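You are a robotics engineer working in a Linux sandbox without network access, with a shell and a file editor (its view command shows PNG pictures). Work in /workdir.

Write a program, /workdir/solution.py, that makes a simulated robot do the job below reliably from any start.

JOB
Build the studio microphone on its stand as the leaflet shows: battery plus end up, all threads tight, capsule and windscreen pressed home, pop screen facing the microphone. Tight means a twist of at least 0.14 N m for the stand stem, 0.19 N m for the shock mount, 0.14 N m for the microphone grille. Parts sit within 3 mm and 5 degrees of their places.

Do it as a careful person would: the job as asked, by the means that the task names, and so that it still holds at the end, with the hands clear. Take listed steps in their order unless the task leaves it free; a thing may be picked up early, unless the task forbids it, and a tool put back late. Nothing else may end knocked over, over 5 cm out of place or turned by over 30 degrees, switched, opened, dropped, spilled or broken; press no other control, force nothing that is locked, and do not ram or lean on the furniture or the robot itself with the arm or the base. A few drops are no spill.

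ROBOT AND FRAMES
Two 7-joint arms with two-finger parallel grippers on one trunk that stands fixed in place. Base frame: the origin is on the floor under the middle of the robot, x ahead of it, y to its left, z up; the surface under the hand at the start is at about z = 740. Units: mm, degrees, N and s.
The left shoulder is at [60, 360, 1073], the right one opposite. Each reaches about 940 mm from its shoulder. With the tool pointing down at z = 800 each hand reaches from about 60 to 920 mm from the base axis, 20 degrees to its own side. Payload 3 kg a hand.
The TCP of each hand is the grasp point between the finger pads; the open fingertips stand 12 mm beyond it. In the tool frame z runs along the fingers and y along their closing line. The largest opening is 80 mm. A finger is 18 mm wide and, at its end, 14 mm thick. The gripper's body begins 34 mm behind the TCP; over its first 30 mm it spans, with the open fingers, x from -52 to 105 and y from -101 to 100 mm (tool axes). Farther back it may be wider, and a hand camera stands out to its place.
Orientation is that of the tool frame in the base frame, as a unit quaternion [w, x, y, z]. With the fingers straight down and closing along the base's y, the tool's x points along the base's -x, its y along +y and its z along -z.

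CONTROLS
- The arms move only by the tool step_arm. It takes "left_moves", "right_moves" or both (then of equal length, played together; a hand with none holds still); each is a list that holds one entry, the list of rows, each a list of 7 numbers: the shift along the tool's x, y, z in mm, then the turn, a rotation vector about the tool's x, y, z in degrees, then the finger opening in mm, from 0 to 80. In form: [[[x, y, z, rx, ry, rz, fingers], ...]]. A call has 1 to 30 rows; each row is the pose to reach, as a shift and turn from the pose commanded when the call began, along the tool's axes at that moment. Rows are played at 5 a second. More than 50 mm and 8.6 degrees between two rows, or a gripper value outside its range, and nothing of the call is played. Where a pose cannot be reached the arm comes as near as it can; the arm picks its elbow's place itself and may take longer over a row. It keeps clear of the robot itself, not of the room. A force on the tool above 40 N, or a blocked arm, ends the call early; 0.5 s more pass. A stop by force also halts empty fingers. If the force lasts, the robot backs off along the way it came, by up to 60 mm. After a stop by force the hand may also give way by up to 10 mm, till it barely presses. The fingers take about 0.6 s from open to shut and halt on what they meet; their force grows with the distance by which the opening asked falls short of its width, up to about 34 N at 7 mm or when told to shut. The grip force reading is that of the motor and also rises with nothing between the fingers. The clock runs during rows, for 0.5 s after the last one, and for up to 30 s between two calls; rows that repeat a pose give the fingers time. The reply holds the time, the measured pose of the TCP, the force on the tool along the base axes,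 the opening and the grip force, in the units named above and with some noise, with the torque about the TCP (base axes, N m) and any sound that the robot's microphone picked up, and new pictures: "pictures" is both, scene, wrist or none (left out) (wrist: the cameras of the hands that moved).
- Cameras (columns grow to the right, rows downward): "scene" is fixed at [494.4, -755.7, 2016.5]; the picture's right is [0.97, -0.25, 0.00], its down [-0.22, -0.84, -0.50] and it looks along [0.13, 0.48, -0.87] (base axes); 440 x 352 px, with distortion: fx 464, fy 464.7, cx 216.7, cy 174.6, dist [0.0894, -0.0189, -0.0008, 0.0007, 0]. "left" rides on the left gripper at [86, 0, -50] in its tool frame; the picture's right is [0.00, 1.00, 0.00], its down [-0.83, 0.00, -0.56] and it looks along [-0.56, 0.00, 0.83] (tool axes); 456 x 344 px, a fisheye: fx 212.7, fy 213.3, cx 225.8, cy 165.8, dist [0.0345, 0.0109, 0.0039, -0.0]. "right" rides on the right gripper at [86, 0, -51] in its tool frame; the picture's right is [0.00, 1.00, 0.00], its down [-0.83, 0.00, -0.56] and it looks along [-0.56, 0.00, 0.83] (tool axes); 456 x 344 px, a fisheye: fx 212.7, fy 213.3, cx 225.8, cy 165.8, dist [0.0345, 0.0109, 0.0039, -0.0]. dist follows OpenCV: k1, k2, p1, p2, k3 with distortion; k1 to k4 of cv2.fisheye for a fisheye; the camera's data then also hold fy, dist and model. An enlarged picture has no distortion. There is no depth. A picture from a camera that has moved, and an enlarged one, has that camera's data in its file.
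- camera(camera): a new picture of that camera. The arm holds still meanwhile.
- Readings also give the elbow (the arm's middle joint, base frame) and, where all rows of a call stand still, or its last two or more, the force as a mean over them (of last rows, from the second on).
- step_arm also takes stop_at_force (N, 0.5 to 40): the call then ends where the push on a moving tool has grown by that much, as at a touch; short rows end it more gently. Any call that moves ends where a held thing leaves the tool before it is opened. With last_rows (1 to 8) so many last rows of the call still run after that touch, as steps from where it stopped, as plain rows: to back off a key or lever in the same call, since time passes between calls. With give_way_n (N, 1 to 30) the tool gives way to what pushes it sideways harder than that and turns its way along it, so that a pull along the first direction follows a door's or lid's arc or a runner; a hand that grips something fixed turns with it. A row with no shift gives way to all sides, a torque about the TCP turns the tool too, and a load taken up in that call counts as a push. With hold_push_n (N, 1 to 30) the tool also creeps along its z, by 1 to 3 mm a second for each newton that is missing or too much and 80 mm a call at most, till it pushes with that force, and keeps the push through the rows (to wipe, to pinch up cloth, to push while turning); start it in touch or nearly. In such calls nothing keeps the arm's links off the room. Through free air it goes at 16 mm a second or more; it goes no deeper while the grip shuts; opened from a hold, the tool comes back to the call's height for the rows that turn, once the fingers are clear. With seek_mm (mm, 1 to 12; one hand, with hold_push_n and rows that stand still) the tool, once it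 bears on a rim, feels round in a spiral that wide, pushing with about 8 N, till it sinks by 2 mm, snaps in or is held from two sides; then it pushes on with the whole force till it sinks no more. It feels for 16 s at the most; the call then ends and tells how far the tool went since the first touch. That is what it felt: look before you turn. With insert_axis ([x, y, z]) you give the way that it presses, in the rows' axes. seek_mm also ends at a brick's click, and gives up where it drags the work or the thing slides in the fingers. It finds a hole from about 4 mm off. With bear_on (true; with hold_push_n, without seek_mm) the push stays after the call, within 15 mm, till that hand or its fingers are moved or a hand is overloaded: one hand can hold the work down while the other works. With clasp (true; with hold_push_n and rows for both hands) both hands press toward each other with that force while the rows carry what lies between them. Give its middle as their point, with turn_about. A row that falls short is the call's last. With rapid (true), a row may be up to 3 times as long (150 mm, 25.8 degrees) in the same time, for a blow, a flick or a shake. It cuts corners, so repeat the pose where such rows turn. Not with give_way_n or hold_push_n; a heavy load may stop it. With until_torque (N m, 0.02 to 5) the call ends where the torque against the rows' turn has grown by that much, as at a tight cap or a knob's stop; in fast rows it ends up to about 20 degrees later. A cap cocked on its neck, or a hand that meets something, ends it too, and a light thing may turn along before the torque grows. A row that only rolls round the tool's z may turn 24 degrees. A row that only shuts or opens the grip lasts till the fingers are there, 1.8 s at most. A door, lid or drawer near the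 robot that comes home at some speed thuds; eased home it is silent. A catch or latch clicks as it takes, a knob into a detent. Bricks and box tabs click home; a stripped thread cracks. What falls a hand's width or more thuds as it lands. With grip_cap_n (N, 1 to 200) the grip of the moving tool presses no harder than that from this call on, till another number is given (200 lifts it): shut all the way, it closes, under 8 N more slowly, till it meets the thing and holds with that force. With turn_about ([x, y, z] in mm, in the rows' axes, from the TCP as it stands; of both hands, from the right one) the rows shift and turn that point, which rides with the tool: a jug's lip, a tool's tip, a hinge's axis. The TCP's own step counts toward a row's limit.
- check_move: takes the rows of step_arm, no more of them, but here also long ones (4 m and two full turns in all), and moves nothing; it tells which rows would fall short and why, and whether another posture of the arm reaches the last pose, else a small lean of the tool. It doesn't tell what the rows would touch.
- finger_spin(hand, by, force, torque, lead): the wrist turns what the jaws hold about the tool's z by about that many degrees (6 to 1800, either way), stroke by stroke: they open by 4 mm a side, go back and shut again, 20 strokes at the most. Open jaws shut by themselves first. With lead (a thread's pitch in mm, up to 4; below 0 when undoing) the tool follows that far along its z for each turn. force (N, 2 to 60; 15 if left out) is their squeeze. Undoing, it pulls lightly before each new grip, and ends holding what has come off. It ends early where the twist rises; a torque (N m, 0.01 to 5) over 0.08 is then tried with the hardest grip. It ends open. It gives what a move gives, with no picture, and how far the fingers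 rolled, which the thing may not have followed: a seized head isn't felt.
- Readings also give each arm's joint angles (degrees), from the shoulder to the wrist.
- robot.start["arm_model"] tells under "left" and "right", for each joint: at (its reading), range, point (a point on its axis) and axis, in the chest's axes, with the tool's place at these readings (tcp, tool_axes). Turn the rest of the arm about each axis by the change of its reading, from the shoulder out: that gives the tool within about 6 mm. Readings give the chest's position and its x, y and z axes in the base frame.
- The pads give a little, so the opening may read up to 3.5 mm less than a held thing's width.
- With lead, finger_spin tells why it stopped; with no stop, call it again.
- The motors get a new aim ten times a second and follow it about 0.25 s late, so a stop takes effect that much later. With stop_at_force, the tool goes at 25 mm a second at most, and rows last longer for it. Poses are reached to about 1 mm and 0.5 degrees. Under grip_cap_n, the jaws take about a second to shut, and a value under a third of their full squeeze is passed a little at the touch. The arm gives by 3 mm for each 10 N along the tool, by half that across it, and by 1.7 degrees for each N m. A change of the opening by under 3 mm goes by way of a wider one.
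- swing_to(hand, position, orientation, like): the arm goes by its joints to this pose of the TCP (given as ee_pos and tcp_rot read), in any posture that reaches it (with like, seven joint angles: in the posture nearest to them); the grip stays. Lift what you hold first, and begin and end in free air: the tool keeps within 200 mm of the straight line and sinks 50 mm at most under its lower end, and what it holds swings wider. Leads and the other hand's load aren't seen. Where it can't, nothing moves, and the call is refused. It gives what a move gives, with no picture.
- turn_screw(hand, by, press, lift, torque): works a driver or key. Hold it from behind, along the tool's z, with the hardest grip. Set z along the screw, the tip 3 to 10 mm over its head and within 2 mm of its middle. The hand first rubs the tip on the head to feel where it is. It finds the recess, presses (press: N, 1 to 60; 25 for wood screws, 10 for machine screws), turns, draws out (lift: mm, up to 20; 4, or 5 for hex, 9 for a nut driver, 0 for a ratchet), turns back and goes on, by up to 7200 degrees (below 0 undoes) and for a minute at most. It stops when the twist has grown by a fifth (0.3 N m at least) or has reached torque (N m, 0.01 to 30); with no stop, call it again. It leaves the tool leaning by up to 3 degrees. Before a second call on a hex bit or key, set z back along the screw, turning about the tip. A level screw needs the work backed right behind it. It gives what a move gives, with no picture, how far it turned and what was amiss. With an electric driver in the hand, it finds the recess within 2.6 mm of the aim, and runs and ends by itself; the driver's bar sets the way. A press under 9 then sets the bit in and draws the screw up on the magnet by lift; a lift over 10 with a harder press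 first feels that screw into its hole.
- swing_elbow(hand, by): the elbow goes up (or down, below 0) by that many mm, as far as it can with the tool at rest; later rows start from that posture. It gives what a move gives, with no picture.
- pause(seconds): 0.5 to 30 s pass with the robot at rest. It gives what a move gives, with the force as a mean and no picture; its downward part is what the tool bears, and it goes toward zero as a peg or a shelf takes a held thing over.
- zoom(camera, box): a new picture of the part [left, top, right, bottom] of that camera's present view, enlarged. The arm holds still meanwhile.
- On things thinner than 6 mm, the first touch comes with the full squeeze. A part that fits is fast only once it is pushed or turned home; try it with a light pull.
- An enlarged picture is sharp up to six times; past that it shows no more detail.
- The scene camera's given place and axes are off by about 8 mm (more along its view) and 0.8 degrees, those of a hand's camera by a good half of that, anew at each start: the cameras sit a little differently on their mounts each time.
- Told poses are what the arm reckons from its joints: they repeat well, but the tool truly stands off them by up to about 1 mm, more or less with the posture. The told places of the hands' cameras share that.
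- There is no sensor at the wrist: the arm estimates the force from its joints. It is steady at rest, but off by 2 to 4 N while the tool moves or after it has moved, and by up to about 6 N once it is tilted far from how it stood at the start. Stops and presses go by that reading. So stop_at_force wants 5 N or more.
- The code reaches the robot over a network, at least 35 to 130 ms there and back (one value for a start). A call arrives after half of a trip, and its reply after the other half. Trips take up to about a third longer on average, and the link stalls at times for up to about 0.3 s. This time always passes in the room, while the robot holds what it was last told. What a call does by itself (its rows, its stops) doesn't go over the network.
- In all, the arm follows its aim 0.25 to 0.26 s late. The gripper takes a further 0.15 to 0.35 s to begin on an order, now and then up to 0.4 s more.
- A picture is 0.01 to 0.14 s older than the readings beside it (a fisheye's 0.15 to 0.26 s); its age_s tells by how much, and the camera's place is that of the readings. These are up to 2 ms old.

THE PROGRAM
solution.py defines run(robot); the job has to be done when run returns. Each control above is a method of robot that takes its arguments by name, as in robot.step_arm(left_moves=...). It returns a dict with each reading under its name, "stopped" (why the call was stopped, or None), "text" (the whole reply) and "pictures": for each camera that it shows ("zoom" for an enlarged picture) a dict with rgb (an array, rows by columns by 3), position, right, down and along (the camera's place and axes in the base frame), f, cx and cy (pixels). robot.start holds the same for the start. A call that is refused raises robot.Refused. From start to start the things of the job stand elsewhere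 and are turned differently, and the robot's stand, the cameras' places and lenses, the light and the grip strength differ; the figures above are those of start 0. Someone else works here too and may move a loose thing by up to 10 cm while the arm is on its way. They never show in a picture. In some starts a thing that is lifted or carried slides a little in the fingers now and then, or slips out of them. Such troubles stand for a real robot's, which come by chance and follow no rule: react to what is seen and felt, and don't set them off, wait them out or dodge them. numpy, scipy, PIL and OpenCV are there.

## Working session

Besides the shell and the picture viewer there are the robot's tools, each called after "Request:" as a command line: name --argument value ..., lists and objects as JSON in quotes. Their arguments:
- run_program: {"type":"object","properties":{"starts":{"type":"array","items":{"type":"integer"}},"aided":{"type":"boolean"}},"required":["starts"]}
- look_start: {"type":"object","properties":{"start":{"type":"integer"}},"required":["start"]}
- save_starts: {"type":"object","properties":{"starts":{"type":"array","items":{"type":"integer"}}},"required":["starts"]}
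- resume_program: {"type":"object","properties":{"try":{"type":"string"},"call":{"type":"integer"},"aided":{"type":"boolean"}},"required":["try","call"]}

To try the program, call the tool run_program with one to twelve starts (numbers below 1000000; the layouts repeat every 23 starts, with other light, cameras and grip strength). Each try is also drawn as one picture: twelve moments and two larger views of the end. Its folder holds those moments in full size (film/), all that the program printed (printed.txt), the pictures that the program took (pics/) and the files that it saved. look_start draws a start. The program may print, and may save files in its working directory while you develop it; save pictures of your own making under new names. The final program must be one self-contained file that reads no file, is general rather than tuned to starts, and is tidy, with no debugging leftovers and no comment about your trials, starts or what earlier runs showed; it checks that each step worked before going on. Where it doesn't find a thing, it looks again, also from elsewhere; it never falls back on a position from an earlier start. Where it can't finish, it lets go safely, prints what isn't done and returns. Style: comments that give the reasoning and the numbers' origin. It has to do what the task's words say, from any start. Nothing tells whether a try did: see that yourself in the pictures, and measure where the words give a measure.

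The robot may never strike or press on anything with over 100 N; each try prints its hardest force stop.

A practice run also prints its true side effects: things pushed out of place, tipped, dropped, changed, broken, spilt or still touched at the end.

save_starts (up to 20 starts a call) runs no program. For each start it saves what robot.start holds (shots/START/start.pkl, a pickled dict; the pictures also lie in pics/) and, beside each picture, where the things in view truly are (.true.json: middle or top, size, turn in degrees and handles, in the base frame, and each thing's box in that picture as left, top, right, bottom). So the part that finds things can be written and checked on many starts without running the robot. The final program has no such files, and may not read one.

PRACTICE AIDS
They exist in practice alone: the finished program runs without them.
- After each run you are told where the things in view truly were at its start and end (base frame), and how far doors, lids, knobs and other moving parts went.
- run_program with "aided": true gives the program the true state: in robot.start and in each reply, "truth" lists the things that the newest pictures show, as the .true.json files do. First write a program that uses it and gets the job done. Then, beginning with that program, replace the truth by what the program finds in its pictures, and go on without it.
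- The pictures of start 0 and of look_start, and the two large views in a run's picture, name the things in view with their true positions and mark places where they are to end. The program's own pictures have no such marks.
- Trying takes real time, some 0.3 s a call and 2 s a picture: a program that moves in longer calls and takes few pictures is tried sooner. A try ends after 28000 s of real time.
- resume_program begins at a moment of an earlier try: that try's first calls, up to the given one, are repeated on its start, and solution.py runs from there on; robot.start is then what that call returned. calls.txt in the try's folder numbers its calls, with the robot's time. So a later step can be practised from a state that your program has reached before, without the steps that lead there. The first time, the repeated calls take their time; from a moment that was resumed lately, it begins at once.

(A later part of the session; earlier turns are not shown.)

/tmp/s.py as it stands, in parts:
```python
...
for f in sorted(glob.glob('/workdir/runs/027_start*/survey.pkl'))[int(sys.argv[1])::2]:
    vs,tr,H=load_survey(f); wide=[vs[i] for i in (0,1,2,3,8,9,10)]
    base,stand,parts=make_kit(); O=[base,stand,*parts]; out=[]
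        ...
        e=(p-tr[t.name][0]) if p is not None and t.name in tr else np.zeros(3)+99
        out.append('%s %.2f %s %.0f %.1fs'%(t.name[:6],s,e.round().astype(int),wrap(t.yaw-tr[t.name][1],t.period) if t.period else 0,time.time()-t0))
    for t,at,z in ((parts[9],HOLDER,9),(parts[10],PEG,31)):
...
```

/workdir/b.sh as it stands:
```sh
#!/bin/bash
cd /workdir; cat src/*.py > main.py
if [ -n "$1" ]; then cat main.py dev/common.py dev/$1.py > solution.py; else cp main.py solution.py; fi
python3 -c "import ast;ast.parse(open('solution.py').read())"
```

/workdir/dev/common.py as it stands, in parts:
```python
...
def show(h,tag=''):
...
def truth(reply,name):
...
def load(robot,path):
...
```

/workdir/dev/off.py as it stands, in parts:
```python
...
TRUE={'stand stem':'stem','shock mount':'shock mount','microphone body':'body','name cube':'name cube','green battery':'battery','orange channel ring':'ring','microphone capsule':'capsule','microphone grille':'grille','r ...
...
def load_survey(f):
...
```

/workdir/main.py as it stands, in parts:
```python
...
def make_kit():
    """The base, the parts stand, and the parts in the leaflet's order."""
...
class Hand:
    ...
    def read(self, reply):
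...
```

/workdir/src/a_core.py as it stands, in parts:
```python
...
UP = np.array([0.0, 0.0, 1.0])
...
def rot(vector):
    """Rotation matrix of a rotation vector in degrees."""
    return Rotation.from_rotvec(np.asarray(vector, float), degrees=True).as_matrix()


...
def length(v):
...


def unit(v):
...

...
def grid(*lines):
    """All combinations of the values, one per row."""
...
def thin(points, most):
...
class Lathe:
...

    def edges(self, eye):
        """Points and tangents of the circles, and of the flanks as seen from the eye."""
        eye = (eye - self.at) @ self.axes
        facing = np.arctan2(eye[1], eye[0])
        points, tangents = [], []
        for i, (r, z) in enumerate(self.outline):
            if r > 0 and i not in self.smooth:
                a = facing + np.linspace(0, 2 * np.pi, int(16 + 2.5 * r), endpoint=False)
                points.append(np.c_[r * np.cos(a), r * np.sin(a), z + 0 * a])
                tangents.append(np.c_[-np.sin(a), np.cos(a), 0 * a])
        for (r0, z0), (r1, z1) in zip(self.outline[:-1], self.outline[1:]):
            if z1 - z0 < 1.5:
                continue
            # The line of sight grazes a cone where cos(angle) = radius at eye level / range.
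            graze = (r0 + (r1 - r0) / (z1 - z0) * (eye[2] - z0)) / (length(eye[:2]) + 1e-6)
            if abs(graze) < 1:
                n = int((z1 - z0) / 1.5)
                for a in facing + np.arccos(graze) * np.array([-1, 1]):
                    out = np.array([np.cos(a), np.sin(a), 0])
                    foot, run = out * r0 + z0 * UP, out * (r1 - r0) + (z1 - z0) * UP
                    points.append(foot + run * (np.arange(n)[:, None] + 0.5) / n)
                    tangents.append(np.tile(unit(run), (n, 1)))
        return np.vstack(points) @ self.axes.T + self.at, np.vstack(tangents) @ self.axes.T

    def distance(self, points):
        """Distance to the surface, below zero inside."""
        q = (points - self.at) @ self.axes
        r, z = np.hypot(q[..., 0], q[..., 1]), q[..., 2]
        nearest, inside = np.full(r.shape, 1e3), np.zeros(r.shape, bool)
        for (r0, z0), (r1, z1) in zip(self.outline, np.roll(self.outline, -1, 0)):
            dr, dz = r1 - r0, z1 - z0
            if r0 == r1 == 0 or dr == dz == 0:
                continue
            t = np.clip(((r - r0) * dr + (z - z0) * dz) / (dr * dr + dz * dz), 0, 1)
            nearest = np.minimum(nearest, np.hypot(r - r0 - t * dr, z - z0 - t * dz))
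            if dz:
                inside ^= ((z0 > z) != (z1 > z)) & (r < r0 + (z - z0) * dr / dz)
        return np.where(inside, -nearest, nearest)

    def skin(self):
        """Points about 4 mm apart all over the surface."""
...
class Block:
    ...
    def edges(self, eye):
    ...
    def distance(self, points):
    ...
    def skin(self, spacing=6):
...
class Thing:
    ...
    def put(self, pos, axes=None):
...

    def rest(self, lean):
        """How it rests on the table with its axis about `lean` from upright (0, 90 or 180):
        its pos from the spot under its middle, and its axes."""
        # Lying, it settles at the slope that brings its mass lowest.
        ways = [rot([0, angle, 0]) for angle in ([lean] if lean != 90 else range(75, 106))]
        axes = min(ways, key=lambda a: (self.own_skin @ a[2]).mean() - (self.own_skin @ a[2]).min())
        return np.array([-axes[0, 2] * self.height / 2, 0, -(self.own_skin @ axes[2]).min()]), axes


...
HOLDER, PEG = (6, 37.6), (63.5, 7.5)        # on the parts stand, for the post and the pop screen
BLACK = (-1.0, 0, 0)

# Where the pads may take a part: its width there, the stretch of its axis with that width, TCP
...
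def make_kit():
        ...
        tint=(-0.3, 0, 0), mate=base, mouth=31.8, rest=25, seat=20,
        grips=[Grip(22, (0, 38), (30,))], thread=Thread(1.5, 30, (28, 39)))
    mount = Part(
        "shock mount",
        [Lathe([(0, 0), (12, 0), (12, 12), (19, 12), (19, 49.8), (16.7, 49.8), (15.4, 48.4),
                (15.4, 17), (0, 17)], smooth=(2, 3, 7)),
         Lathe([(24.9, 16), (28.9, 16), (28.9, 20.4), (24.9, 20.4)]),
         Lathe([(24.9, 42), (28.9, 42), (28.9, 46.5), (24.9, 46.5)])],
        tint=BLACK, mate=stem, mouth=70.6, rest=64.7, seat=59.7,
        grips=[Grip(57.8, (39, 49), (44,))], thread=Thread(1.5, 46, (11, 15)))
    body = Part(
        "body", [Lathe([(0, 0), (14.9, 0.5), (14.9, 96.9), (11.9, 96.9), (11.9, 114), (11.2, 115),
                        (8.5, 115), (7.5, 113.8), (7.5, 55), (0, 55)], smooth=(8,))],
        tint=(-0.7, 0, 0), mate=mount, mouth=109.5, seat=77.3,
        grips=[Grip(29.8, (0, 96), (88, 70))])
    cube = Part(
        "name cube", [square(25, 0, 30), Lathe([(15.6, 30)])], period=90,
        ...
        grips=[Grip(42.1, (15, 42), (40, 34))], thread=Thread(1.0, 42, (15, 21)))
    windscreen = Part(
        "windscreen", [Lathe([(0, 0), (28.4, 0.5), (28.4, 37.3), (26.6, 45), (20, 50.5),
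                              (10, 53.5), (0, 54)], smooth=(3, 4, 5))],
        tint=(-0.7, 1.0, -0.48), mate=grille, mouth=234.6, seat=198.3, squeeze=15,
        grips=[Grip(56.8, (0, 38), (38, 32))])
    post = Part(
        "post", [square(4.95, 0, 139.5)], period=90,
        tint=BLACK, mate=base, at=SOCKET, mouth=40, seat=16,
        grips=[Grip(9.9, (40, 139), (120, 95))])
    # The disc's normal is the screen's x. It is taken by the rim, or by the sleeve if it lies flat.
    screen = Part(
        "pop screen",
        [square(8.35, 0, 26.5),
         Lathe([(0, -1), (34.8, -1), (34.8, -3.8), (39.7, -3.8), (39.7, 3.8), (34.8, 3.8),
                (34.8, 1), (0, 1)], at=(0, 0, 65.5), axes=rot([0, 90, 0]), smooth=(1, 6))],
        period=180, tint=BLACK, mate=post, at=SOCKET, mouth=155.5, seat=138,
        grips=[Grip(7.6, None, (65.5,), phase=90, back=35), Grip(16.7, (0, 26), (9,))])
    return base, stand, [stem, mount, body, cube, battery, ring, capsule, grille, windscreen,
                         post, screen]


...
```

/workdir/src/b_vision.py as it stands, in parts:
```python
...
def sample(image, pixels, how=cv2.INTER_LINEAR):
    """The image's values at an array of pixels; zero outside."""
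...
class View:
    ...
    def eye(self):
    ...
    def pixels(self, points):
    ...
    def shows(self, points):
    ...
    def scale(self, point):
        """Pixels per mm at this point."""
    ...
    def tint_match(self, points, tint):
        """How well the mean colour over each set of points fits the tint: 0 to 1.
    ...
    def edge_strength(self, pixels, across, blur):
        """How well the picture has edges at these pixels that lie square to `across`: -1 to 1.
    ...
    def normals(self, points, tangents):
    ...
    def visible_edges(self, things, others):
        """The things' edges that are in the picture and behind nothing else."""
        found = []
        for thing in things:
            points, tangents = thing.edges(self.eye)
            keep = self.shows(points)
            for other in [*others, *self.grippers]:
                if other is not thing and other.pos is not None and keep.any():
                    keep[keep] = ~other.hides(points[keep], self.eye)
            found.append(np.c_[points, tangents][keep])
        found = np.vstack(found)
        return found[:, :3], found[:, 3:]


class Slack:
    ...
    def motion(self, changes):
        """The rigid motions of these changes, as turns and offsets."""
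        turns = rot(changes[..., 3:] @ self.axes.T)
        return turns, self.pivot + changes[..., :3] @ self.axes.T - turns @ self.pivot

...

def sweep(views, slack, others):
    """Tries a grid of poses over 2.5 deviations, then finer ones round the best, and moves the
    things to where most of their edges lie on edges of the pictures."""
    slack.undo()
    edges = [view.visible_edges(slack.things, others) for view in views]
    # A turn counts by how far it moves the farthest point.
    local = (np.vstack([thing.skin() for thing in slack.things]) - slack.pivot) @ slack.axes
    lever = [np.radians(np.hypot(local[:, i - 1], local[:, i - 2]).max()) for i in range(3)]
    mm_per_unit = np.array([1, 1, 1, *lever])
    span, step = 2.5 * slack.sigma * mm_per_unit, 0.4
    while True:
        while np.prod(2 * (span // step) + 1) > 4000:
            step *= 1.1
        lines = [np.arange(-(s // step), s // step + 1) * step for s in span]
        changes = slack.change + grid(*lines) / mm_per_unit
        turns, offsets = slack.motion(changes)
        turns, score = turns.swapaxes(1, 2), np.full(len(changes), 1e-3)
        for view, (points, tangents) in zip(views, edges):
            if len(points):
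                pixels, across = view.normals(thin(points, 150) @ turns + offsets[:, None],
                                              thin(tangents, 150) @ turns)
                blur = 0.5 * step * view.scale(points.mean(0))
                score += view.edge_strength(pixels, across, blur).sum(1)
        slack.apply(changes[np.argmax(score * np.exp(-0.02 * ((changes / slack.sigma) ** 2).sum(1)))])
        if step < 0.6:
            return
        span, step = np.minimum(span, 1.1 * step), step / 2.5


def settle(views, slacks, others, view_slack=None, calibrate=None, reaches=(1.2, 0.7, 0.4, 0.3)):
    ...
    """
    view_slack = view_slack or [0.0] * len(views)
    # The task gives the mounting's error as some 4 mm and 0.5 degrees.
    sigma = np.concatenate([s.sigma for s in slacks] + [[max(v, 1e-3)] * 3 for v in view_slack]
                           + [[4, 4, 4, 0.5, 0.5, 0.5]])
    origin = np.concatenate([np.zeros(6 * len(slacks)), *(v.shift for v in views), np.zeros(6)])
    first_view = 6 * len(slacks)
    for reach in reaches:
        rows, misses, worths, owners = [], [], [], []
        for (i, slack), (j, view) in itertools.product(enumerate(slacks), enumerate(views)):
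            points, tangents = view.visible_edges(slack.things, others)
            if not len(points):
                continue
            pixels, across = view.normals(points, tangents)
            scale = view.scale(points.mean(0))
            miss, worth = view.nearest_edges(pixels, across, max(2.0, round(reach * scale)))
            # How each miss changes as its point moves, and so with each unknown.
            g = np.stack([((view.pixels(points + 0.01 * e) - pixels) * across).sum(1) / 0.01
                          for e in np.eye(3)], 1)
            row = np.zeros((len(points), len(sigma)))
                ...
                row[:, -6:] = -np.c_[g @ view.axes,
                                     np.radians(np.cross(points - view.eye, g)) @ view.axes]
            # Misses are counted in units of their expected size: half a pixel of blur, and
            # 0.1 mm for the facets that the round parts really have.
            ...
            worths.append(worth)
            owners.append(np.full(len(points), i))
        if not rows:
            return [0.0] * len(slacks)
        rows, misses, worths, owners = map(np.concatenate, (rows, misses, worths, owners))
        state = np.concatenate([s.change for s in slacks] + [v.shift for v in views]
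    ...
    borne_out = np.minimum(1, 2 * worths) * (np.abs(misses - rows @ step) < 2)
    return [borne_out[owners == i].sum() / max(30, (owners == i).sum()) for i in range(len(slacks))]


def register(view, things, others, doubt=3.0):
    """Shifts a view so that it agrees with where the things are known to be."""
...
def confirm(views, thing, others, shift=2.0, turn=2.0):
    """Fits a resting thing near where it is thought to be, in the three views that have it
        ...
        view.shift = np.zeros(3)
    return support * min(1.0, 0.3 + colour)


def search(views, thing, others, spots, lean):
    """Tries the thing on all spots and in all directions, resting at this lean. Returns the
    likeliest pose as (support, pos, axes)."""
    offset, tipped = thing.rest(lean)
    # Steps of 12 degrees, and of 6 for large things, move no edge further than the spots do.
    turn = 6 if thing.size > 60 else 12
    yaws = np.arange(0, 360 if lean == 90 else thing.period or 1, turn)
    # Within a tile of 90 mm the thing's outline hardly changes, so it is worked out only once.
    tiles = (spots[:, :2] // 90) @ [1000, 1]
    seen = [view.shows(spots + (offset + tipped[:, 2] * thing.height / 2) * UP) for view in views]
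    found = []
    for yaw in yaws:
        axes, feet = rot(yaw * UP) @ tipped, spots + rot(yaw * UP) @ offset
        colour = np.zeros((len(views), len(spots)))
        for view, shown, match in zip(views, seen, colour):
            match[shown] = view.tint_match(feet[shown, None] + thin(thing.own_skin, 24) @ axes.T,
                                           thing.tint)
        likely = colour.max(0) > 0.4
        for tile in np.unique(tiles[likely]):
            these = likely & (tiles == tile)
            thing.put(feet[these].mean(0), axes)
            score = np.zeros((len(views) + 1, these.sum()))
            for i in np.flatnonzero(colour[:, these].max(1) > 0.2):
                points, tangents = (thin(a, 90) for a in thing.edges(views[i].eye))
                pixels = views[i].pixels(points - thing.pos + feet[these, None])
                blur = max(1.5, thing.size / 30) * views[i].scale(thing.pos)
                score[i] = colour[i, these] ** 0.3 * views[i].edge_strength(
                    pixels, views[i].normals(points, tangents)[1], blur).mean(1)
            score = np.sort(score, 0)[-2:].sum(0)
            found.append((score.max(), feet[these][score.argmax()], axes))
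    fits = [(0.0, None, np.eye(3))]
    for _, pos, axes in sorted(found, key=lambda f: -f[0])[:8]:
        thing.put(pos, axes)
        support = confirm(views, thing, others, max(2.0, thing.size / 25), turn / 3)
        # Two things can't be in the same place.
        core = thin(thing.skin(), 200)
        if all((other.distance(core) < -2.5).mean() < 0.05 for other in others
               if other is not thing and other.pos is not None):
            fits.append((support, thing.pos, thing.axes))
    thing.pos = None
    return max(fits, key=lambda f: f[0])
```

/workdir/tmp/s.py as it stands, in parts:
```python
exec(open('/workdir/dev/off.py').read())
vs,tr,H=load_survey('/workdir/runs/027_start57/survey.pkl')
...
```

```bash
cd /workdir && python3 - <<'E'
s=open('src/a_core.py').read()
s=s.replace('''    """Rotation matrix of a rotation vector in degrees."""
    return Rotation.from_rotvec(np.asarray(vector, float), degrees=True).as_matrix()
''','''    """Rotation matrix of a rotation vector in degrees."""
    return cv2.Rodrigues(np.radians(np.asarray(vector, float)))[0]
''')
open('src/a_core.py','w').write(s)
s=open('src/b_vision.py').read()
s=s.replace("turns = rot(changes[..., 3:] @ self.axes.T)","turns = Rotation.from_rotvec(changes[..., 3:] @ self.axes.T, degrees=True).as_matrix()")
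a=s.index("def search(")
s=s[:a]+'''def search(views, thing, others, spots, lean):
    """Tries the thing on all spots and in all directions, resting at this lean: first by its
    colour, then by its outline. Returns the likeliest pose as (support, pos, axes)."""
    offset, tipped = thing.rest(lean)
    turn = 7.5 if thing.size > 60 else 12
    seen = [view.shows(spots + (offset + tipped[:, 2] * thing.height / 2) * UP) for view in views]

    # The outline hardly changes within a tile of 90 mm, or within some 10 degrees of view.
    @functools.cache
    def outline(direction):
        thing.put(np.zeros(3), np.eye(3))
        return [thin(a, 90) for a in thing.edges(400 * unit(np.array(direction) + 1e-3))]

    tiles, found = (spots[:, :2] // 90) @ [1000, 1], []
    for yaw in np.arange(0, 360 if lean == 90 else thing.period or 1, turn):
        axes, feet = rot(yaw * UP) @ tipped, spots + rot(yaw * UP) @ offset
        colour = np.zeros((len(views), len(spots)))
        for view, shown, match in zip(views, seen, colour):
            match[shown] = view.tint_match(feet[shown, None] + thin(thing.own_skin, 24) @ axes.T,
                                           thing.tint)
        likely = colour.max(0) > 0.4
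        for tile in np.unique(tiles[likely]):
            these = likely & (tiles == tile)
            middle, score = feet[these].mean(0), np.zeros((len(views) + 1, these.sum()))
            for i in np.flatnonzero(colour[:, these].max(1) > 0.2):
                view = views[i]
                direction = tuple(np.round(6 * unit((view.eye - middle) @ axes)))
                points, tangents = (a @ axes.T for a in outline(direction))
                strength = view.edge_strength(view.pixels(points + feet[these, None]),
                                              view.normals(points + middle, tangents)[1],
                                              max(1.5, thing.size / 30) * view.scale(middle))
                score[i] = strength.mean(1) * colour[i, these] ** 0.3
            score = np.sort(score, 0)[-2:].sum(0)
            found.append((score.max(), feet[these][score.argmax()], axes))
    found.sort(key=lambda f: -f[0])
    fits = [(0.0, None, np.eye(3))]
    for score, pos, axes in found[:8]:
        if score < 0.6 * found[0][0] and max(fit[0] for fit in fits) > 0.6:
            break
        thing.put(pos, axes)
        support = confirm(views, thing, others, max(2.0, thing.size / 25), turn / 3)
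        # Two things can't be in the same place.
        core = thin(thing.skin(), 200)
        if all((other.distance(core) < -2.5).mean() < 0.05 for other in others
               if other is not thing and other.pos is not None):
            fits.append((support, thing.pos, thing.axes))
    thing.pos, search.fits = None, fits
    return max(fits, key=lambda f: f[0])


'''
open('src/b_vision.py','w').write(s)
s=open('/tmp/s.py').read()
s=s.replace("vs,tr,H=load_survey(f);","vs,tr,H=load_survey(f); TT=json.load(open('/workdir/tmp/truth.json'))[str(int(f[-13:-11])%23)]; tr={TRUE[k]:(np.array([*t['centre'][:2],t['foot_top_z'][0]]),t['yaw']+(90 if TRUE[k]=='base' else 0)) for k,t in TT.items() if k in TRUE}|tr; tr.setdefault('parts stand',(np.zeros(3),0));")
s=s.replace("out.append('%s %.2f %s %.0f %.1fs'%(t.name[:6],s,","s2=max([0]+[q[0] for q in search.fits if q[1] is not None and (length(q[1]-p)>8 or (t.period==360 and q[2][0]@a[0]<0))])\n        out.append('%s %.2f(%.2f) %s %.0f %.1fs'%(t.name[:6],s,s2,")
open('/tmp/s.py','w').write(s)
E
./b.sh; (OMP_NUM_THREADS=1 timeout 560 python3 /tmp/s.py 0 > /tmp/s0.txt 2>&1 &  OMP_NUM_THREADS=1 timeout 560 python3 /tmp/s.py 1 > /tmp/s1.txt 2>&1; wait); cat /tmp/s0.txt /tmp/s1.txt
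```

```text
46 base 0.85(0.41) [-2 -3  0] -0 13.0s | parts  0.77(0.00) [ 2 -4 -1] -1 8.4s | stem 0.86(0.47) [ 2 -1  0] 0 2.6s | shock  0.74(0.00) [0 0 0] 0 2.2s | body 0.82(0.00) [ 2 -2  0] 0 0.7s | name c 0.95(0.00) [ 2 -2  0] 1 2.7s | batter 0.76(0.37) [ 2 -1  0] 0 0.7s | ring 0.77(0.00) [0 2 0] 0 0.5s | capsul 0.81(0.00) [ 2 -3  0] 0 0.4s | grille 0.83(0.34) [ 1 -1  0] 0 1.2s | windsc 0.97(0.00) [1 1 0] 0 0.7s | post 0.59 [ 2 -4 -1] -1 | pop sc 0.81 [ 0 -4 -1] -1
49 base 0.84(0.41) [-2  1  0] 0 12.1s | parts  0.72(0.00) [-2  2  0] -0 8.9s | stem 0.82(0.49) [0 0 0] 0 2.3s | shock  0.70(0.42) [-1  0  0] 0 3.6s | body 0.82(0.00) [0 2 0] 0 1.4s | name c 0.91(0.00) [0 0 0] 0 1.8s | batter 0.78(0.00) [-1  2  0] 0 0.4s | ring 0.88(0.63) [-1  0  0] 0 0.7s | capsul 0.71(0.00) [-4  2  0] 0 0.7s | grille 0.69(0.46) [-3  2  0] 0 1.2s | windsc 0.96(0.00) [0 1 0] 0 0.4s | post 0.54 [-2  3  0] -0 | pop sc 0.76 [-1  3  0] 0
57 base 0.88(0.42) [0 1 0] 0 11.1s | parts  0.80(0.00) [-1  1  0] 0 7.1s | stem 0.84(0.00) [ 0 -1  0] 0 0.9s | shock  0.70(0.00) [ 0 -1  0] 0 1.2s | body 0.78(0.00) [0 2 0] 0 0.8s | name c 0.98(0.00) [0 2 0] 0 2.8s | batter 0.84(0.00) [-1  1  0] 0 0.4s | ring 0.89(0.49) [-1  2  0] 0 0.7s | capsul 0.87(0.00) [-1  0  0] 0 0.4s | grille 0.65(0.00) [-1  2  0] 0 1.2s | windsc 0.97(0.00) [ 0 -1  0] 0 0.6s | post 0.44 [-1  1  0] -0 | pop sc 0.84 [0 1 0] 0
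61 base 0.89(0.39) [-1  0  0] 0 11.6s | parts  0.81(0.00) [ 1 -1  0] 0 11.3s | stem 0.88(0.34) [ 0 -1  0] 0 1.7s | shock  0.53(0.41) [-1  0  0] 0 6.6s | body 0.87(0.00) [-1 -1  0] 0 1.0s | name c 0.96(0.00) [0 0 0] 0 2.1s | batter 0.87(0.33) [ 0 -1  0] 0 0.7s | ring 0.95(0.29) [0 0 0] 0 0.6s | capsul 0.90(0.00) [1 0 0] 0 0.4s | grille 0.87(0.00) [-1 -1  0] 0 1.2s | windsc 0.97(0.00) [-1 -1  0] 0 0.5s | post 0.67 [ 0 -1  0] -1 | pop sc 0.81 [ 0  0 -1] 0
65 base 0.86(0.40) [-1 -1  0] -0 13.8s | parts  0.72(0.00) [-2 -1  0] -1 11.6s | stem 0.78(0.43) [-1  0  0] 0 3.6s | shock  0.52(0.33) [ 1 -1  0] 0 7.9s | body 0.85(0.00) [-1  0  0] 0 0.9s | name c 0.95(0.00) [0 0 0] -0 2.8s | batter 0.82(0.00) [0 0 0] 0 0.6s | ring 0.86(0.47) [0 0 0] 0 0.7s | capsul 0.88(0.00) [-1  1  0] 0 0.6s | grille 0.89(0.00) [ 0 -1  0] 0 0.9s | windsc 0.94(0.00) [ 0 -1  0] 0 0.5s | post 0.75 [-2  0 -1] 1 | pop sc 0.69 [-2  0 -1] -1
47 base 0.88(0.43) [-1  0  0] 0 12.8s | parts  0.77(0.37) [ 0  3 -1] -1 14.5s | stem 0.79(0.42) [0 2 0] 0 1.7s | shock  0.73(0.10) [0 0 0] 0 2.1s | body 0.84(0.00) [-1  2  0] 0 1.0s | name c 0.96(0.00) [-1  1  0] -0 2.9s | batter 0.74(0.00) [1 3 0] 0 0.5s | ring 0.91(0.00) [-1  1  0] 0 0.5s | capsul 0.83(0.27) [-1  3  0] 0 0.9s | grille 0.82(0.51) [-1  1  0] 0 1.6s | windsc 0.97(0.00) [0 0 0] 0 0.4s | post 0.59 [-1  3 -1] 0 | pop sc 0.74 [ 0  3 -1] -1
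51 base 0.89(0.44) [-2  2  0] -0 13.1s | parts  0.79(0.00) [ 810 -329  739] -90 8.8s | stem 0.84(0.44) [0 1 0] 0 1.4s | shock  0.54(0.37) [0 1 0] 0 6.7s | body 0.82(0.00) [-1  2  0] 0 1.1s | name c 0.94(0.00) [0 1 0] -0 2.2s | batter 0.86(0.00) [-1  3  0] 0 0.4s | ring 0.91(0.00) [0 1 0] 0 0.5s | capsul 0.93(0.00) [-2  2  0] 0 0.3s | grille 0.86(0.00) [0 1 0] 0 0.8s | windsc 0.98(0.00) [0 1 0] 0 0.4s | post 0.76 [-2  2 -1] 1 | pop sc 0.80 [-2  2 -1] -1
60 base 0.88(0.45) [-2  0  0] -0 11.8s | parts  0.82(0.00) [-2  1 -1] -1 8.5s | stem 0.89(0.25) [-1 -1  0] 0 2.0s | shock  0.45(0.36) [-1 -1  0] 0 6.7s | body 0.85(0.00) [-1  0  0] 0 1.3s | name c 0.95(0.00) [-1 -2  0] 0 3.2s | batter 0.86(0.00) [-1  0  0] 0 0.4s | ring 0.91(0.00) [ 0 -1  0] 0 0.5s | capsul 0.91(0.00) [-2  0  0] 0 0.8s | grille 0.79(0.00) [-1 -2  0] 0 1.1s | windsc 0.96(0.00) [0 0 0] 0 0.4s | post 0.47 [-2  0 -1] -0 | pop sc 0.78 [-2  0 -1] -1
63 base 0.89(0.44) [0 1 0] -0 10.8s | parts  0.81(0.00) [ 1 -1 -1] 0 8.8s | stem 0.94(0.22) [0 2 0] 0 1.8s | shock  0.52(0.39) [0 2 0] 0 7.1s | body 0.83(0.00) [ 2 -1  0] 0 0.8s | name c 0.99(0.00) [-1  1  0] -0 2.4s | batter 0.82(0.00) [2 0 0] 0 0.5s | ring 0.92(0.00) [0 1 0] 0 0.5s | capsul 0.91(0.54) [2 0 0] 0 0.6s | grille 0.81(0.22) [-1  1  0] 0 1.7s | windsc 0.97(0.00) [ 3  0 -1] 0 0.6s | post 0.82 [ 1  0 -1] 1 | pop sc 0.79 [ 2 -1 -1] -0
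```

```bash
cd /workdir && cat >> dev/off.py <<'E'
def crop(v,things,others,P,r,size=400):
    c=v.pixels(P); h=r*v.scale(P); k=size/(2*h); M=np.array([[k,0,size/2-k*c[0]],[0,k,size/2-k*c[1]]])
    im=cv2.warpAffine(np.ascontiguousarray((255*(v.rgb[...,::-1]/255.)**.7).astype(np.uint8)),M,(size,size),flags=cv2.INTER_CUBIC)
    for t,col in zip(things,[(0,255,0),(0,0,255),(255,128,0),(0,255,255),(255,0,255)]*4):
        p=v.visible_edges([t],others)[0]
        for u in v.pixels(p): cv2.circle(im,tuple(int(x) for x in np.round((M@[*u,1])*8)),7,col,-1,cv2.LINE_AA,3)
    return np.ascontiguousarray(im[::-1,::-1])
E
cat > /tmp/v.py <<'E'
exec(open('/workdir/dev/off.py').read())
rows=[]
for s in (60,57):
    vs,tr,H=load_survey('/workdir/runs/027_start%d/survey.pkl'%s); wide=[vs[i] for i in (0,1,2,3,8,9,10)]
    base,stand,parts=make_kit(); O=[base,stand,*parts]
    for t in O:
        if t.name in tr: t.put(tr[t.name][0],rot(tr[t.name][1]*UP))
    ims=[]
    for t in (parts[1],parts[9]):
        print(t.name,confirm(wide,t,O))
        V=sorted((v for v in wide if v.shows(t.middle)),key=lambda v: length(v.pixels(t.middle)-v.centre))[:2]
        ims+=[crop(v,[t],O,t.middle,t.size*1.2) for v in V]
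    rows.append(np.hstack(ims))
cv2.imwrite('/workdir/tmp/m.jpg',np.vstack(rows))
E
python3 /tmp/v.py
```

```text
shock mount 0.6577112277997132
post 0.42617643766824836
shock mount 0.7419804758533469
post 0.43064969764994
```

View /workdir/tmp/m.jpg

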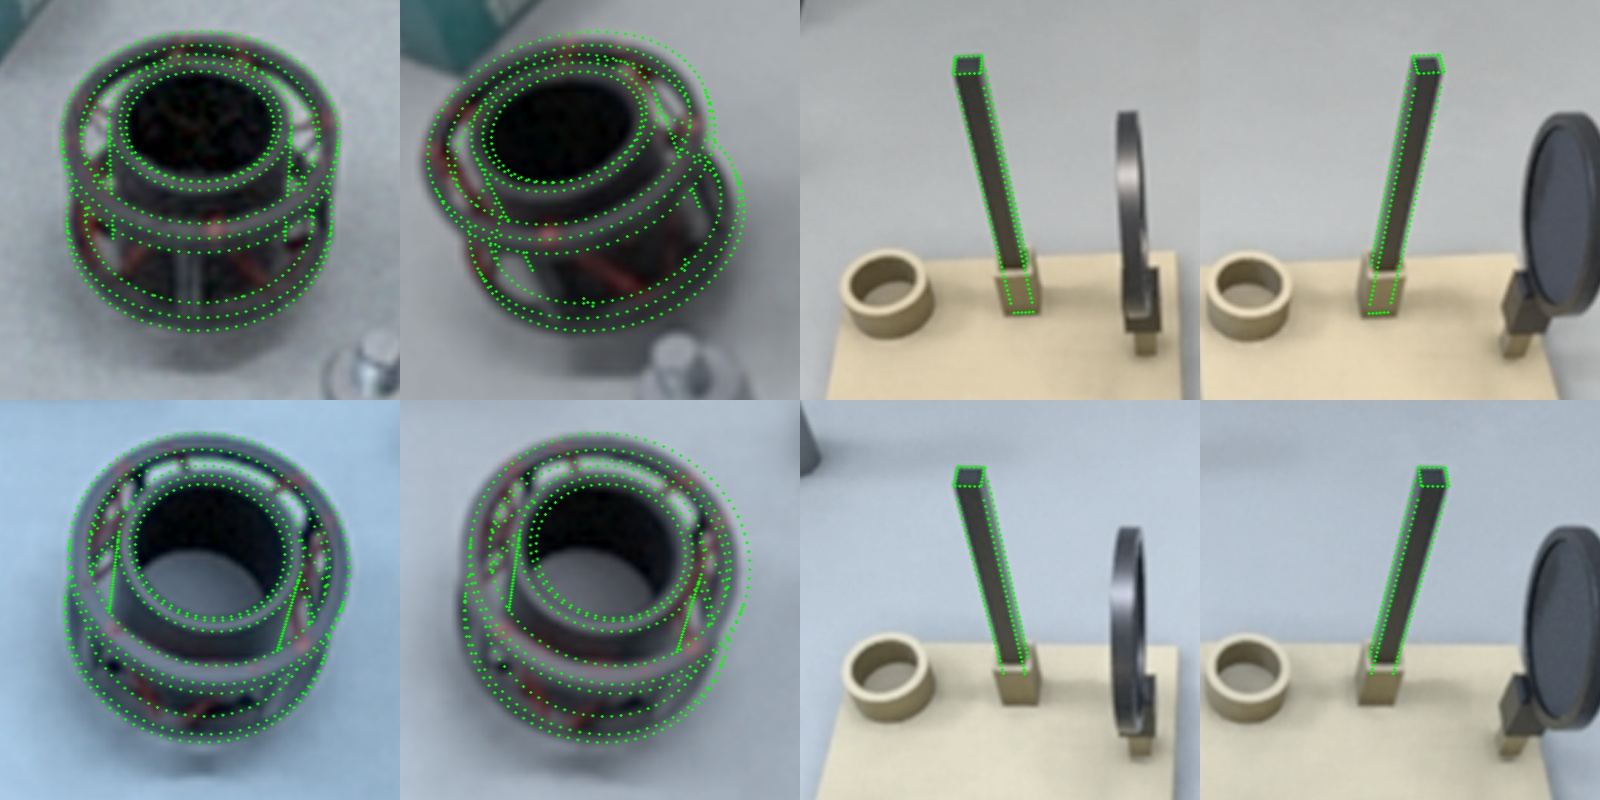

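```bash
cd /workdir && python3 - <<'E'
s=open('src/a_core.py').read()
a=s.index('    def edges(self, eye):\n        """The edges that face the eye')
b=s.index('    def rest(self, lean):')
s=s[:a]+'''    def edges(self, eye):
        """The edges that face the eye: points, tangents, and whether they are part of the
        silhouette, which shows even where the thing itself is all black."""
        eye = (eye - self.pos) @ self.axes
        found = []
        for shape in self.shapes:
            points, tangents = shape.edges(eye)
            sight = unit(eye - points)[:, None] * self.SIGHT_STEPS[:, None]
            clear = (self.own_distance(points[:, None] + sight) > -0.03).all(1)
            points, tangents, behind = points[clear], tangents[clear], (points[:, None] - sight)[clear]
            rim = (self.own_distance(behind) > -0.03).all(1)
            found.append(np.c_[points, tangents, rim][rim | (not shape.rim_only)])
        found = np.vstack(found)
        return found[:, :3] @ self.axes.T + self.pos, found[:, 3:6] @ self.axes.T, found[:, 6]

'''+s[b:]
s=s.replace('''    def distance(self, points):
        local = (points - self.pos) @ self.axes
        return np.min([shape.distance(local) for shape in self.shapes], axis=0)
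''','''    def own_distance(self, points):
        return np.min([shape.distance(points) for shape in self.shapes], axis=0)

    def distance(self, points):
        return self.own_distance((points - self.pos) @ self.axes)
''')
open('src/a_core.py','w').write(s)
s=open('src/b_vision.py').read()
s=s.replace('''            points, tangents = thing.edges(self.eye)
            keep''','''            points, tangents, rim = thing.edges(self.eye)
            keep''')
s=s.replace('''            found.append(np.c_[points, tangents][keep])
        found = np.vstack(found)
        return found[:, :3], found[:, 3:]''','''            found.append(np.c_[points, tangents, 0.3 + 0.7 * rim][keep])
        found = np.vstack(found)
        return found[:, :3], found[:, 3:6], found[:, 6]''')
s=s.replace('''"""The things' edges that are in the picture and behind nothing else."""''','''"""The things' edges that are in the picture and behind nothing else: points, tangents,
        and how surely they show."""''')
s=s.replace('''        for view, (points, tangents) in zip(views, edges):''','''        for view, (points, tangents, sure) in zip(views, edges):''')
s=s.replace("score += view.edge_strength(pixels, across, blur).sum(1)","score += view.edge_strength(pixels, across, blur) @ thin(sure, 150)")
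s=s.replace("rows, misses, worths, owners = [], [], [], []","rows, misses, worths, shares = [], [], [], []")
s=s.replace("            points, tangents = view.visible_edges(slack.things, others)\n            if not","            points, tangents, sure = view.visible_edges(slack.things, others)\n            if not")
s=s.replace("owners.append(np.full(len(points), i))","shares.append(np.outer(sure, np.arange(len(slacks)) == i))")
s=s.replace("rows, misses, worths, owners = map(np.concatenate, (rows, misses, worths, owners))","rows, misses, worths, shares = map(np.concatenate, (rows, misses, worths, shares))")
s=s.replace("    return [borne_out[owners == i].sum() / max(30, (owners == i).sum()) for i in range(len(slacks))]","    return borne_out @ shares / np.maximum(shares.sum(0), 15)")
s=s.replace("return [0.0] * len(slacks)","return np.zeros(len(slacks))")
s=s.replace("for a in thing.edges(400 * unit(np.array(direction) + 1e-3))]","for a in thing.edges(400 * unit(np.array(direction) + 1e-3))[:2]]")
s=s.replace('''    sweep(views, slack, others)
    support, = settle''','''    sweep(views[:1], slack, others)
    for view in views[1:]:
        register(view, [thing], others, 1.5)
    support, = settle''')
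open('src/b_vision.py','w').write(s)
E
./b.sh; (OMP_NUM_THREADS=1 timeout 560 python3 /tmp/s.py 0 > /tmp/s0.txt 2>&1 &  OMP_NUM_THREADS=1 timeout 560 python3 /tmp/s.py 1 > /tmp/s1.txt 2>&1; wait); cat /tmp/s0.txt /tmp/s1.txt | sed 's/\[[^]]*\] //g'
```

```text
46 base 0.92(0.64) -0 14.2s | parts  0.77(0.00) -1 10.1s | stem 0.90(0.51) 0 3.5s | shock  0.75(0.00) 0 3.1s | body 0.93(0.00) 0 1.1s | name c 0.95(0.00) 1 3.2s | batter 0.89(0.41) 0 1.0s | ring 0.93(0.00) 0 0.6s | capsul 0.80(0.00) 0 0.4s | grille 0.83(0.28) 0 1.6s | windsc 0.99(0.00) 0 0.7s | post 0.64 -1 | pop sc 0.91 -1
49 base 0.91(0.67) 0 12.9s | parts  0.73(0.00) -0 11.2s | stem 0.86(0.54) 0 2.8s | shock  0.72(0.00) 0 4.9s | body 0.88(0.00) 0 1.7s | name c 0.88(0.00) 0 2.1s | batter 0.89(0.00) 0 0.6s | ring 0.90(0.65) 0 1.3s | capsul 0.73(0.00) 0 0.7s | grille 0.72(0.51) 0 1.5s | windsc 0.99(0.00) 0 0.4s | post 0.58 -0 | pop sc 0.85 0
57 base 0.93(0.68) 0 14.1s | parts  0.82(0.00) 0 10.7s | stem 0.85(0.00) 0 1.1s | shock  0.74(0.00) 0 1.6s | body 0.87(0.00) 0 1.0s | name c 0.99(0.00) 0 3.7s | batter 0.90(0.00) 0 0.7s | ring 0.94(0.58) 0 0.8s | capsul 0.78(0.58) 0 2.0s | grille 0.69(0.00) 0 1.3s | windsc 0.99(0.00) 0 0.7s | post 0.53 -0 | pop sc 0.90 0
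61 base 0.94(0.66) 0 14.5s | parts  0.82(0.00) 0 13.9s | stem 0.91(0.45) 0 1.9s | shock  0.57(0.40) 0 7.8s | body 0.92(0.00) 0 0.9s | name c 0.96(0.00) 0 2.6s | batter 0.91(0.31) 0 1.0s | ring 0.97(0.58) 0 0.7s | capsul 0.90(0.00) 0 0.6s | grille 0.81(0.00) 0 1.3s | windsc 0.98(0.00) 0 0.6s | post 0.76 -1 | pop sc 0.90 0
65 base 0.92(0.67) -0 16.4s | parts  0.71(0.00) -1 12.1s | stem 0.79(0.46) 0 3.6s | shock  0.56(0.32) 0 8.2s | body 0.92(0.00) 0 1.3s | name c 0.95(0.00) -1 3.0s | batter 0.87(0.00) 0 0.5s | ring 0.91(0.59) 0 1.1s | capsul 0.85(0.00) 0 0.6s | grille 0.89(0.00) 0 1.3s | windsc 0.98(0.00) 0 0.5s | post 0.83 1 | pop sc 0.84 -1
47 base 0.94(0.69) 0 14.4s | parts  0.78(0.34) -1 17.3s | stem 0.78(0.39) 0 1.8s | shock  0.76(0.09) 0 3.1s | body 0.91(0.00) 0 1.0s | name c 0.96(0.00) -0 3.7s | batter 0.81(0.00) 0 0.6s | ring 0.94(0.00) 0 0.6s | capsul 0.76(0.52) 0 1.1s | grille 0.83(0.51) 0 1.7s | windsc 0.99(0.00) 0 1.1s | post 0.68 0 | pop sc 0.86 -1
51 base 0.94(0.69) -0 15.5s | parts  0.80(0.00) -90 11.8s | stem 0.90(0.48) 0 1.8s | shock  0.58(0.31) 0 8.8s | body 0.91(0.00) 0 1.2s | name c 0.94(0.00) 0 2.5s | batter 0.92(0.00) 0 0.5s | ring 0.95(0.00) 0 0.5s | capsul 0.92(0.00) 0 0.4s | grille 0.86(0.00) 0 1.5s | windsc 0.99(0.00) 0 0.5s | post 0.79 1 | pop sc 0.89 -1
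60 base 0.94(0.69) -0 15.3s | parts  0.83(0.00) -1 10.4s | stem 0.94(0.33) 0 2.0s | shock  0.49(0.36) 0 8.9s | body 0.93(0.00) 0 1.7s | name c 0.96(0.00) 0 4.4s | batter 0.92(0.00) 0 0.5s | ring 0.92(0.00) 0 0.5s | capsul 0.81(0.00) 0 0.8s | grille 0.79(0.00) 0 1.2s | windsc 0.97(0.00) 0 0.5s | post 0.54 -0 | pop sc 0.87 -1
63 base 0.94(0.69) -0 14.3s | parts  0.79(0.00) 0 11.2s | stem 0.94(0.22) 0 2.0s | shock  0.56(0.40) 0 9.0s | body 0.91(0.00) 0 0.8s | name c 1.00(0.00) 0 3.0s | batter 0.89(0.00) 0 0.5s | ring 0.92(0.00) 0 0.5s | capsul 0.89(0.63) 0 0.6s | grille 0.83(0.20) 0 1.6s | windsc 0.99(0.00) 0 0.7s | post 0.92 1 | pop sc 0.86 -0
```

```bash
cd /workdir && cat > /tmp/v.py <<'E'
exec(open('/workdir/dev/off.py').read())
rows=[]
for s in (60,63,65):
    vs,tr,H=load_survey('/workdir/runs/027_start%d/survey.pkl'%s); wide=[vs[i] for i in (0,1,2,3,8,9,10)]
    base,stand,parts=make_kit(); O=[base,stand,*parts]
    for t in O:
        if t.name in tr: t.put(tr[t.name][0],rot(tr[t.name][1]*UP))
    for t in (parts[1],parts[9],parts[10]):
        print(s,t.name,confirm(wide,t,O),t.pos-tr[t.name][0])
        V=sorted((v for v in wide if v.shows(t.middle)),key=lambda v: length(v.pixels(t.middle)-v.centre))[:3]
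        for v in V:
            print('   ',v.hand.side,round(confirm([v],t,O),2),v.tint_match(thin(t.skin(),60),t.tint).round(2),(sample(v.tints,v.pixels(thin(t.skin(),60))).mean(0)-v.hand.table_tint).round(2),v.hand.table_tint.round(2))
E
python3 /tmp/v.py
```

```text
60 shock mount 0.7007120100601653 [-0.62326193 -1.35053225 -0.10936158]
    left 0.74 0.6 [-1.37  0.04 -0.05] [ 5.11 -0.11  0.01]
    right 0.64 0.53 [-1.39  0.04 -0.06] [ 5.03 -0.05  0.  ]
    left 0.68 0.56 [-1.39  0.04 -0.05] [ 5.11 -0.11  0.01]
60 post 0.5484391479222532 [-1.69876639  0.140366   -0.2332303 ]
    right 0.49 0.27 [-0.77  0.23  0.04] [ 5.03 -0.05  0.  ]
    right 0.46 0.3 [-0.76  0.22  0.04] [ 5.03 -0.05  0.  ]
60 pop screen 0.8623134552216667 [-1.84330483  0.40004574 -0.19863972]
    right 0.84 0.66 [-0.7  0.1  0. ] [ 5.03 -0.05  0.  ]
    right 0.86 0.88 [-0.99 -0.07 -0.02] [ 5.03 -0.05  0.  ]
63 shock mount 0.5724707017853078 [ 0.39132616  1.4919762  -0.1469134 ]
    left 0.59 0.4 [-1.58  0.05 -0.02] [ 5.03 -0.05  0.01]
    left 0.4 0.21 [-1.74  0.02 -0.05] [ 5.03 -0.05  0.01]
    left 0.44 0.24 [-1.68  0.05 -0.06] [ 5.03 -0.05  0.01]
63 post 0.7762297168833208 [-0.59458518 -0.306573   -0.01909865]
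    right 0.52 0.42 [-0.96  0.2   0.04] [ 5.15 -0.13  0.05]
    right 0.54 0.36 [-0.77  0.2   0.04] [ 5.15 -0.13  0.05]
    right 0.79 0.73 [-1.17  0.1   0.03] [ 5.15 -0.13  0.05]
63 pop screen 0.8652875495333308 [ 0.59101666 -0.96544514 -0.00888295]
    right 0.88 0.87 [-0.89  0.07  0.01] [ 5.15 -0.13  0.05]
    right 0.85 0.8 [-1.18 -0.09 -0.01] [ 5.15 -0.13  0.05]
65 shock mount 0.7971955580993307 [ 0.55544938 -0.76583691 -0.17624638]
    left 0.86 0.74 [-1.28  0.02 -0.04] [ 5.03 -0.09  0.02]
    left 0.76 0.64 [-1.35  0.01 -0.05] [ 5.03 -0.09  0.02]
    right 0.72 0.68 [-1.31  0.01 -0.05] [ 5.09 -0.11  0.04]
65 post 0.8172834663785928 [-0.85253862  0.23544567 -0.17641323]
    right 0.58 0.36 [-0.79  0.2   0.04] [ 5.09 -0.11  0.04]
    right 0.62 0.34 [-0.78  0.21  0.04] [ 5.09 -0.11  0.04]
    right 0.83 0.61 [-0.91  0.15  0.03] [ 5.09 -0.11  0.04]
65 pop screen 0.8441976328029495 [-1.75946093 -0.31915491 -0.24055234]
    right 0.81 0.95 [-1.07 -0.04 -0.01] [ 5.09 -0.11  0.04]
    right 0.88 0.88 [-1.    0.08  0.01] [ 5.09 -0.11  0.04]
    right 0.25 0.01 [-2.46  0.   -0.02] [ 5.09 -0.11  0.04]
```

```bash
cd /workdir && python3 - <<'E'
s=open('src/a_core.py').read()
s=s.replace("tint=BLACK, mate=stem","tint=(-1.4, 0, -0.03), mate=stem").replace("tint=BLACK, mate=base","tint=(-0.9, 0.08, 0), mate=base").replace("tint=BLACK, mate=post","tint=(-1.0, 0, 0), mate=post").replace("BLACK = (-1.0, 0, 0)\n","")
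open('src/a_core.py','w').write(s)
s=open('src/b_vision.py').read()
s=s.replace("min(1.0, 0.3 + colour)","min(1.0, 0.5 + colour)")
open('src/b_vision.py','w').write(s)
E
./b.sh; cat > /tmp/v.py <<'E'
exec(open('/workdir/dev/off.py').read())
rows=[]
for s in (60,63,65,51,61):
    vs,tr,H=load_survey('/workdir/runs/027_start%d/survey.pkl'%s); wide=[vs[i] for i in (0,1,2,3,8,9,10)]
    base,stand,parts=make_kit(); O=[base,stand,*parts]
    for t in O[:3]:
        if t.name in tr: t.put(tr[t.name][0],rot(tr[t.name][1]*UP))
    t=parts[1]
    spots=grid(np.arange(520,970,4),np.arange(-640,640,4),[740])
    search(wide,t,O,spots,0); print(s,tr[t.name][0],[(round(f[0],2),f[1].round(1).tolist()) for f in search.fits[1:]])
E
python3 /tmp/v.py
```

```text
60 [805. 177. 740.] [(np.float64(0.79), [804.4, 175.6, 739.9]), (np.float64(0.79), [804.3, 175.7, 739.9])]
63 [770. 189. 740.] [(np.float64(0.82), [770.5, 190.5, 739.8])]
65 [740. 162. 740.] [(np.float64(0.8), [740.5, 161.2, 739.8])]
51 [699. 160. 740.] [(np.float64(0.85), [698.7, 160.8, 740.0])]
61 [785. 348. 740.] [(np.float64(0.83), [784.4, 347.7, 739.8])]
```

```bash
cd /workdir && grep -l "0.4\|\.38\|tight" dev/e*.py; cat dev/e13.py dev/e14.py; ls runs; python3 -c "
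import pickle;d=pickle.load(open('shots/7/start.pkl','rb'));print([k for k in d]); print(d['arm_model']['left'])"
```

```text
dev/e1.py
dev/e10.py
dev/e11.py
dev/e13.py
dev/e14.py
dev/e15.py
dev/e16.py
dev/e2.py
dev/e5.py
dev/e6.py
dev/e7.py
dev/e8.py
dev/e9.py
def run(robot):
    w=load(robot,'021_start7/ck_capsule_done.pkl'); L,R,T=w.L,w.R,w.T
    L.move(np.array([739,100,1030,0,0]),rest=2)
    def raw(rows):
        L.call('step_arm',left_moves=[[[*map(float,r),0,0,0,L.grip] for r in rows]]); return L.pos.copy()
    def seq(tag,rows,n=6):
        p0=L.pos.copy(); out=[]
        for i in range(n):
            p=raw(rows); d=(p-p0)@L.axes-(i+1)*np.array(rows[-1]); out.append('(%.1f %.1f %.1f)'%tuple(d))
        print(tag,*out)
    seq('still',[[0,0,0]]*2,3)
    seq('x.3',[[.3,0,0]]*2,8)
    seq('hop0',[[0,0,-3],[0,0,0],[0,0,0]])
    seq('hop.5',[[.5,0,-3],[.5,0,0],[.5,0,0]])
    seq('hop-.5y',[[0,-.5,-3],[0,-.5,0],[0,-.5,0]])
    seq('hop10',[[0,0,-10],[0,0,0],[0,0,0]],4)
    seq('hop10.5',[[.5,0,-10],[.5,0,0],[.5,0,0]])
    seq('down4',[[0,0,1],[0,0,2],[0,0,3],[0,0,4]],5)
    seq('up4',[[0,0,-4]],5)
    seq('down4f',[[0,0,4]],5)
    seq('rest8',[[0,0,0]]*8,2)
def run(robot):
    w=load(robot,'021_start7/ck_capsule_done.pkl'); L,R,T=w.L,w.R,w.T
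    top=np.array([0,0,115]); T['ring'].put([565,379,740]); T['battery'].put([582,-15,740])
    pick(w,L,'ring',13.5,-20,0,34,cap=12)
    L.move(np.array([*L.pos[:2],1010,L.yaw,L.tilt]))
    z0=hover(w,L,'ring',T['capsule'],np.array([0,0,32]),20,0)
    sink(L,z0,29,step=2); release(L,34); T['ring'].put([739,100,915],np.eye(3))
    pick(w,L,'grille',40,0,0,42)
    L.move(np.array([*L.pos[:2],1030,L.yaw,L.tilt]))
    z0=hover(w,L,'grille',T['capsule'],np.array([0,0,32]),0,0)
    sink(L,z0,40,force=10,step=2); print(yaws(L,'grille','ring')); z=L.pos[2]; release(L,42,70); print(yaws(L,'grille')); T['grille'].put([739,100,z-40],np.eye(3))
    g=np.array([739,100,897,75,90.]); pre=g-[*level(75)*80,0,0]
    R.grip=50; R.move(np.array([*(pre[:2]-level(75)[:2]*60),1020,75,45]),pre+[0,0,40,0,0],pre,rest=2); show(R,'pre')
    b=T['body']; O=list(T.values()); v=R.zoom(b.point(80),60); s=Slack(b,(2,2,.5)); sweep([v],s,O); print(settle([v],[s],O),b.pos); draw([v],[b,T['grille'],T['ring']],O)
    R.move(np.array([*(b.point(80)-3*level(75)),75,90]),step=12,rest=1); R.fingers(0,grip_cap_n=200); show(R,'holds')
    L.move(L.pose-[0,0,68,0,0],step=12,stop_at_force=10); show(L)
    save(w,'grille_on')
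    spin(L,42,30,120,15,14,'grille','body')
    save(w,'grille_seated')
    L.fingers(54); L.move(np.array([*L.pos,0,0])); L.fingers(0,grip_cap_n=200)
    for i in range(12):
        d=stroke(L,2,1,0); t=tz(L); e=extra(L); L.call('pause',seconds=1)
        print(i,'%.1f'%L.yaw,t,tz(L),tz(R),yaws(L,'grille','body','name cube'),e)
        if tz(L)>.55: break
    release(L,42,70); R.fingers(50); R.move(pre,pre+[0,0,60,0,0],np.array([*(pre[:2]-level(75)[:2]*60),1020,75,45])); park(R); save(w,'grille_done')
002_start1
004_start17
005_start17
006_start17
007_start17
008_start7
009_start7
010_start7
011_start7
012_start7
013_start7
014_start7
015_start7
016_start7
017_start7
018_start7
019_start7
020_start7
021_start7
022_start7
023_start7
024_start7
025_start7
026_start7
027_start46
027_start47
027_start49
027_start51
027_start57
027_start60
027_start61
027_start63
027_start65
027_start68
['stopped', 'text', 'clock', 'left_ee_pos', 'left_tcp_rot', 'left_force', 'left_torque', 'left_width', 'left_grasp_force', 'left_joint angles', 'left_elbow', 'right_ee_pos', 'right_tcp_rot', 'right_force', 'right_torque', 'right_width', 'right_grasp_force', 'right_joint angles', 'right_elbow', 'chest position', 'chest axes', 'pictures', 'arm_model']
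{'at': [9.48, -16.75, 9.02, 135.11, 2.94, 61.5, 16.66], 'range': [[-164.0, 164.0], [-99.0, 99.0], [-164.0, 164.0], [6.0, 174.0], [-164.0, 164.0], [-33.0, 179.0], [-209.0, 119.0]], 'point': [[60.0, 360.0, 0.0], [60.0, 360.0, 0.0], [-29.8, 375.0, 302.6], [45.0, 349.4, 326.1], [404.6, 237.0, 215.1], [404.6, 237.0, 215.1], [488.9, 211.7, 108.1]], 'axis': [[0.0, 0.0, -1.0], [0.1646, 0.9864, 0.0], [0.2843, -0.0475, -0.9576], [0.3106, 0.9495, 0.0452], [-0.8416, 0.2526, 0.4774], [0.2875, 0.9578, 0.0], [0.0003, -0.0001, 1.0]], 'slides': [False, False, False, False, False, False, False], 'tcp': [488.8, 211.8, 8.1], 'tool_axes': [[-1.0, 0.0007, 0.0003], [0.0007, 1.0, 0.0001], [-0.0003, 0.0001, -1.0]]}
```

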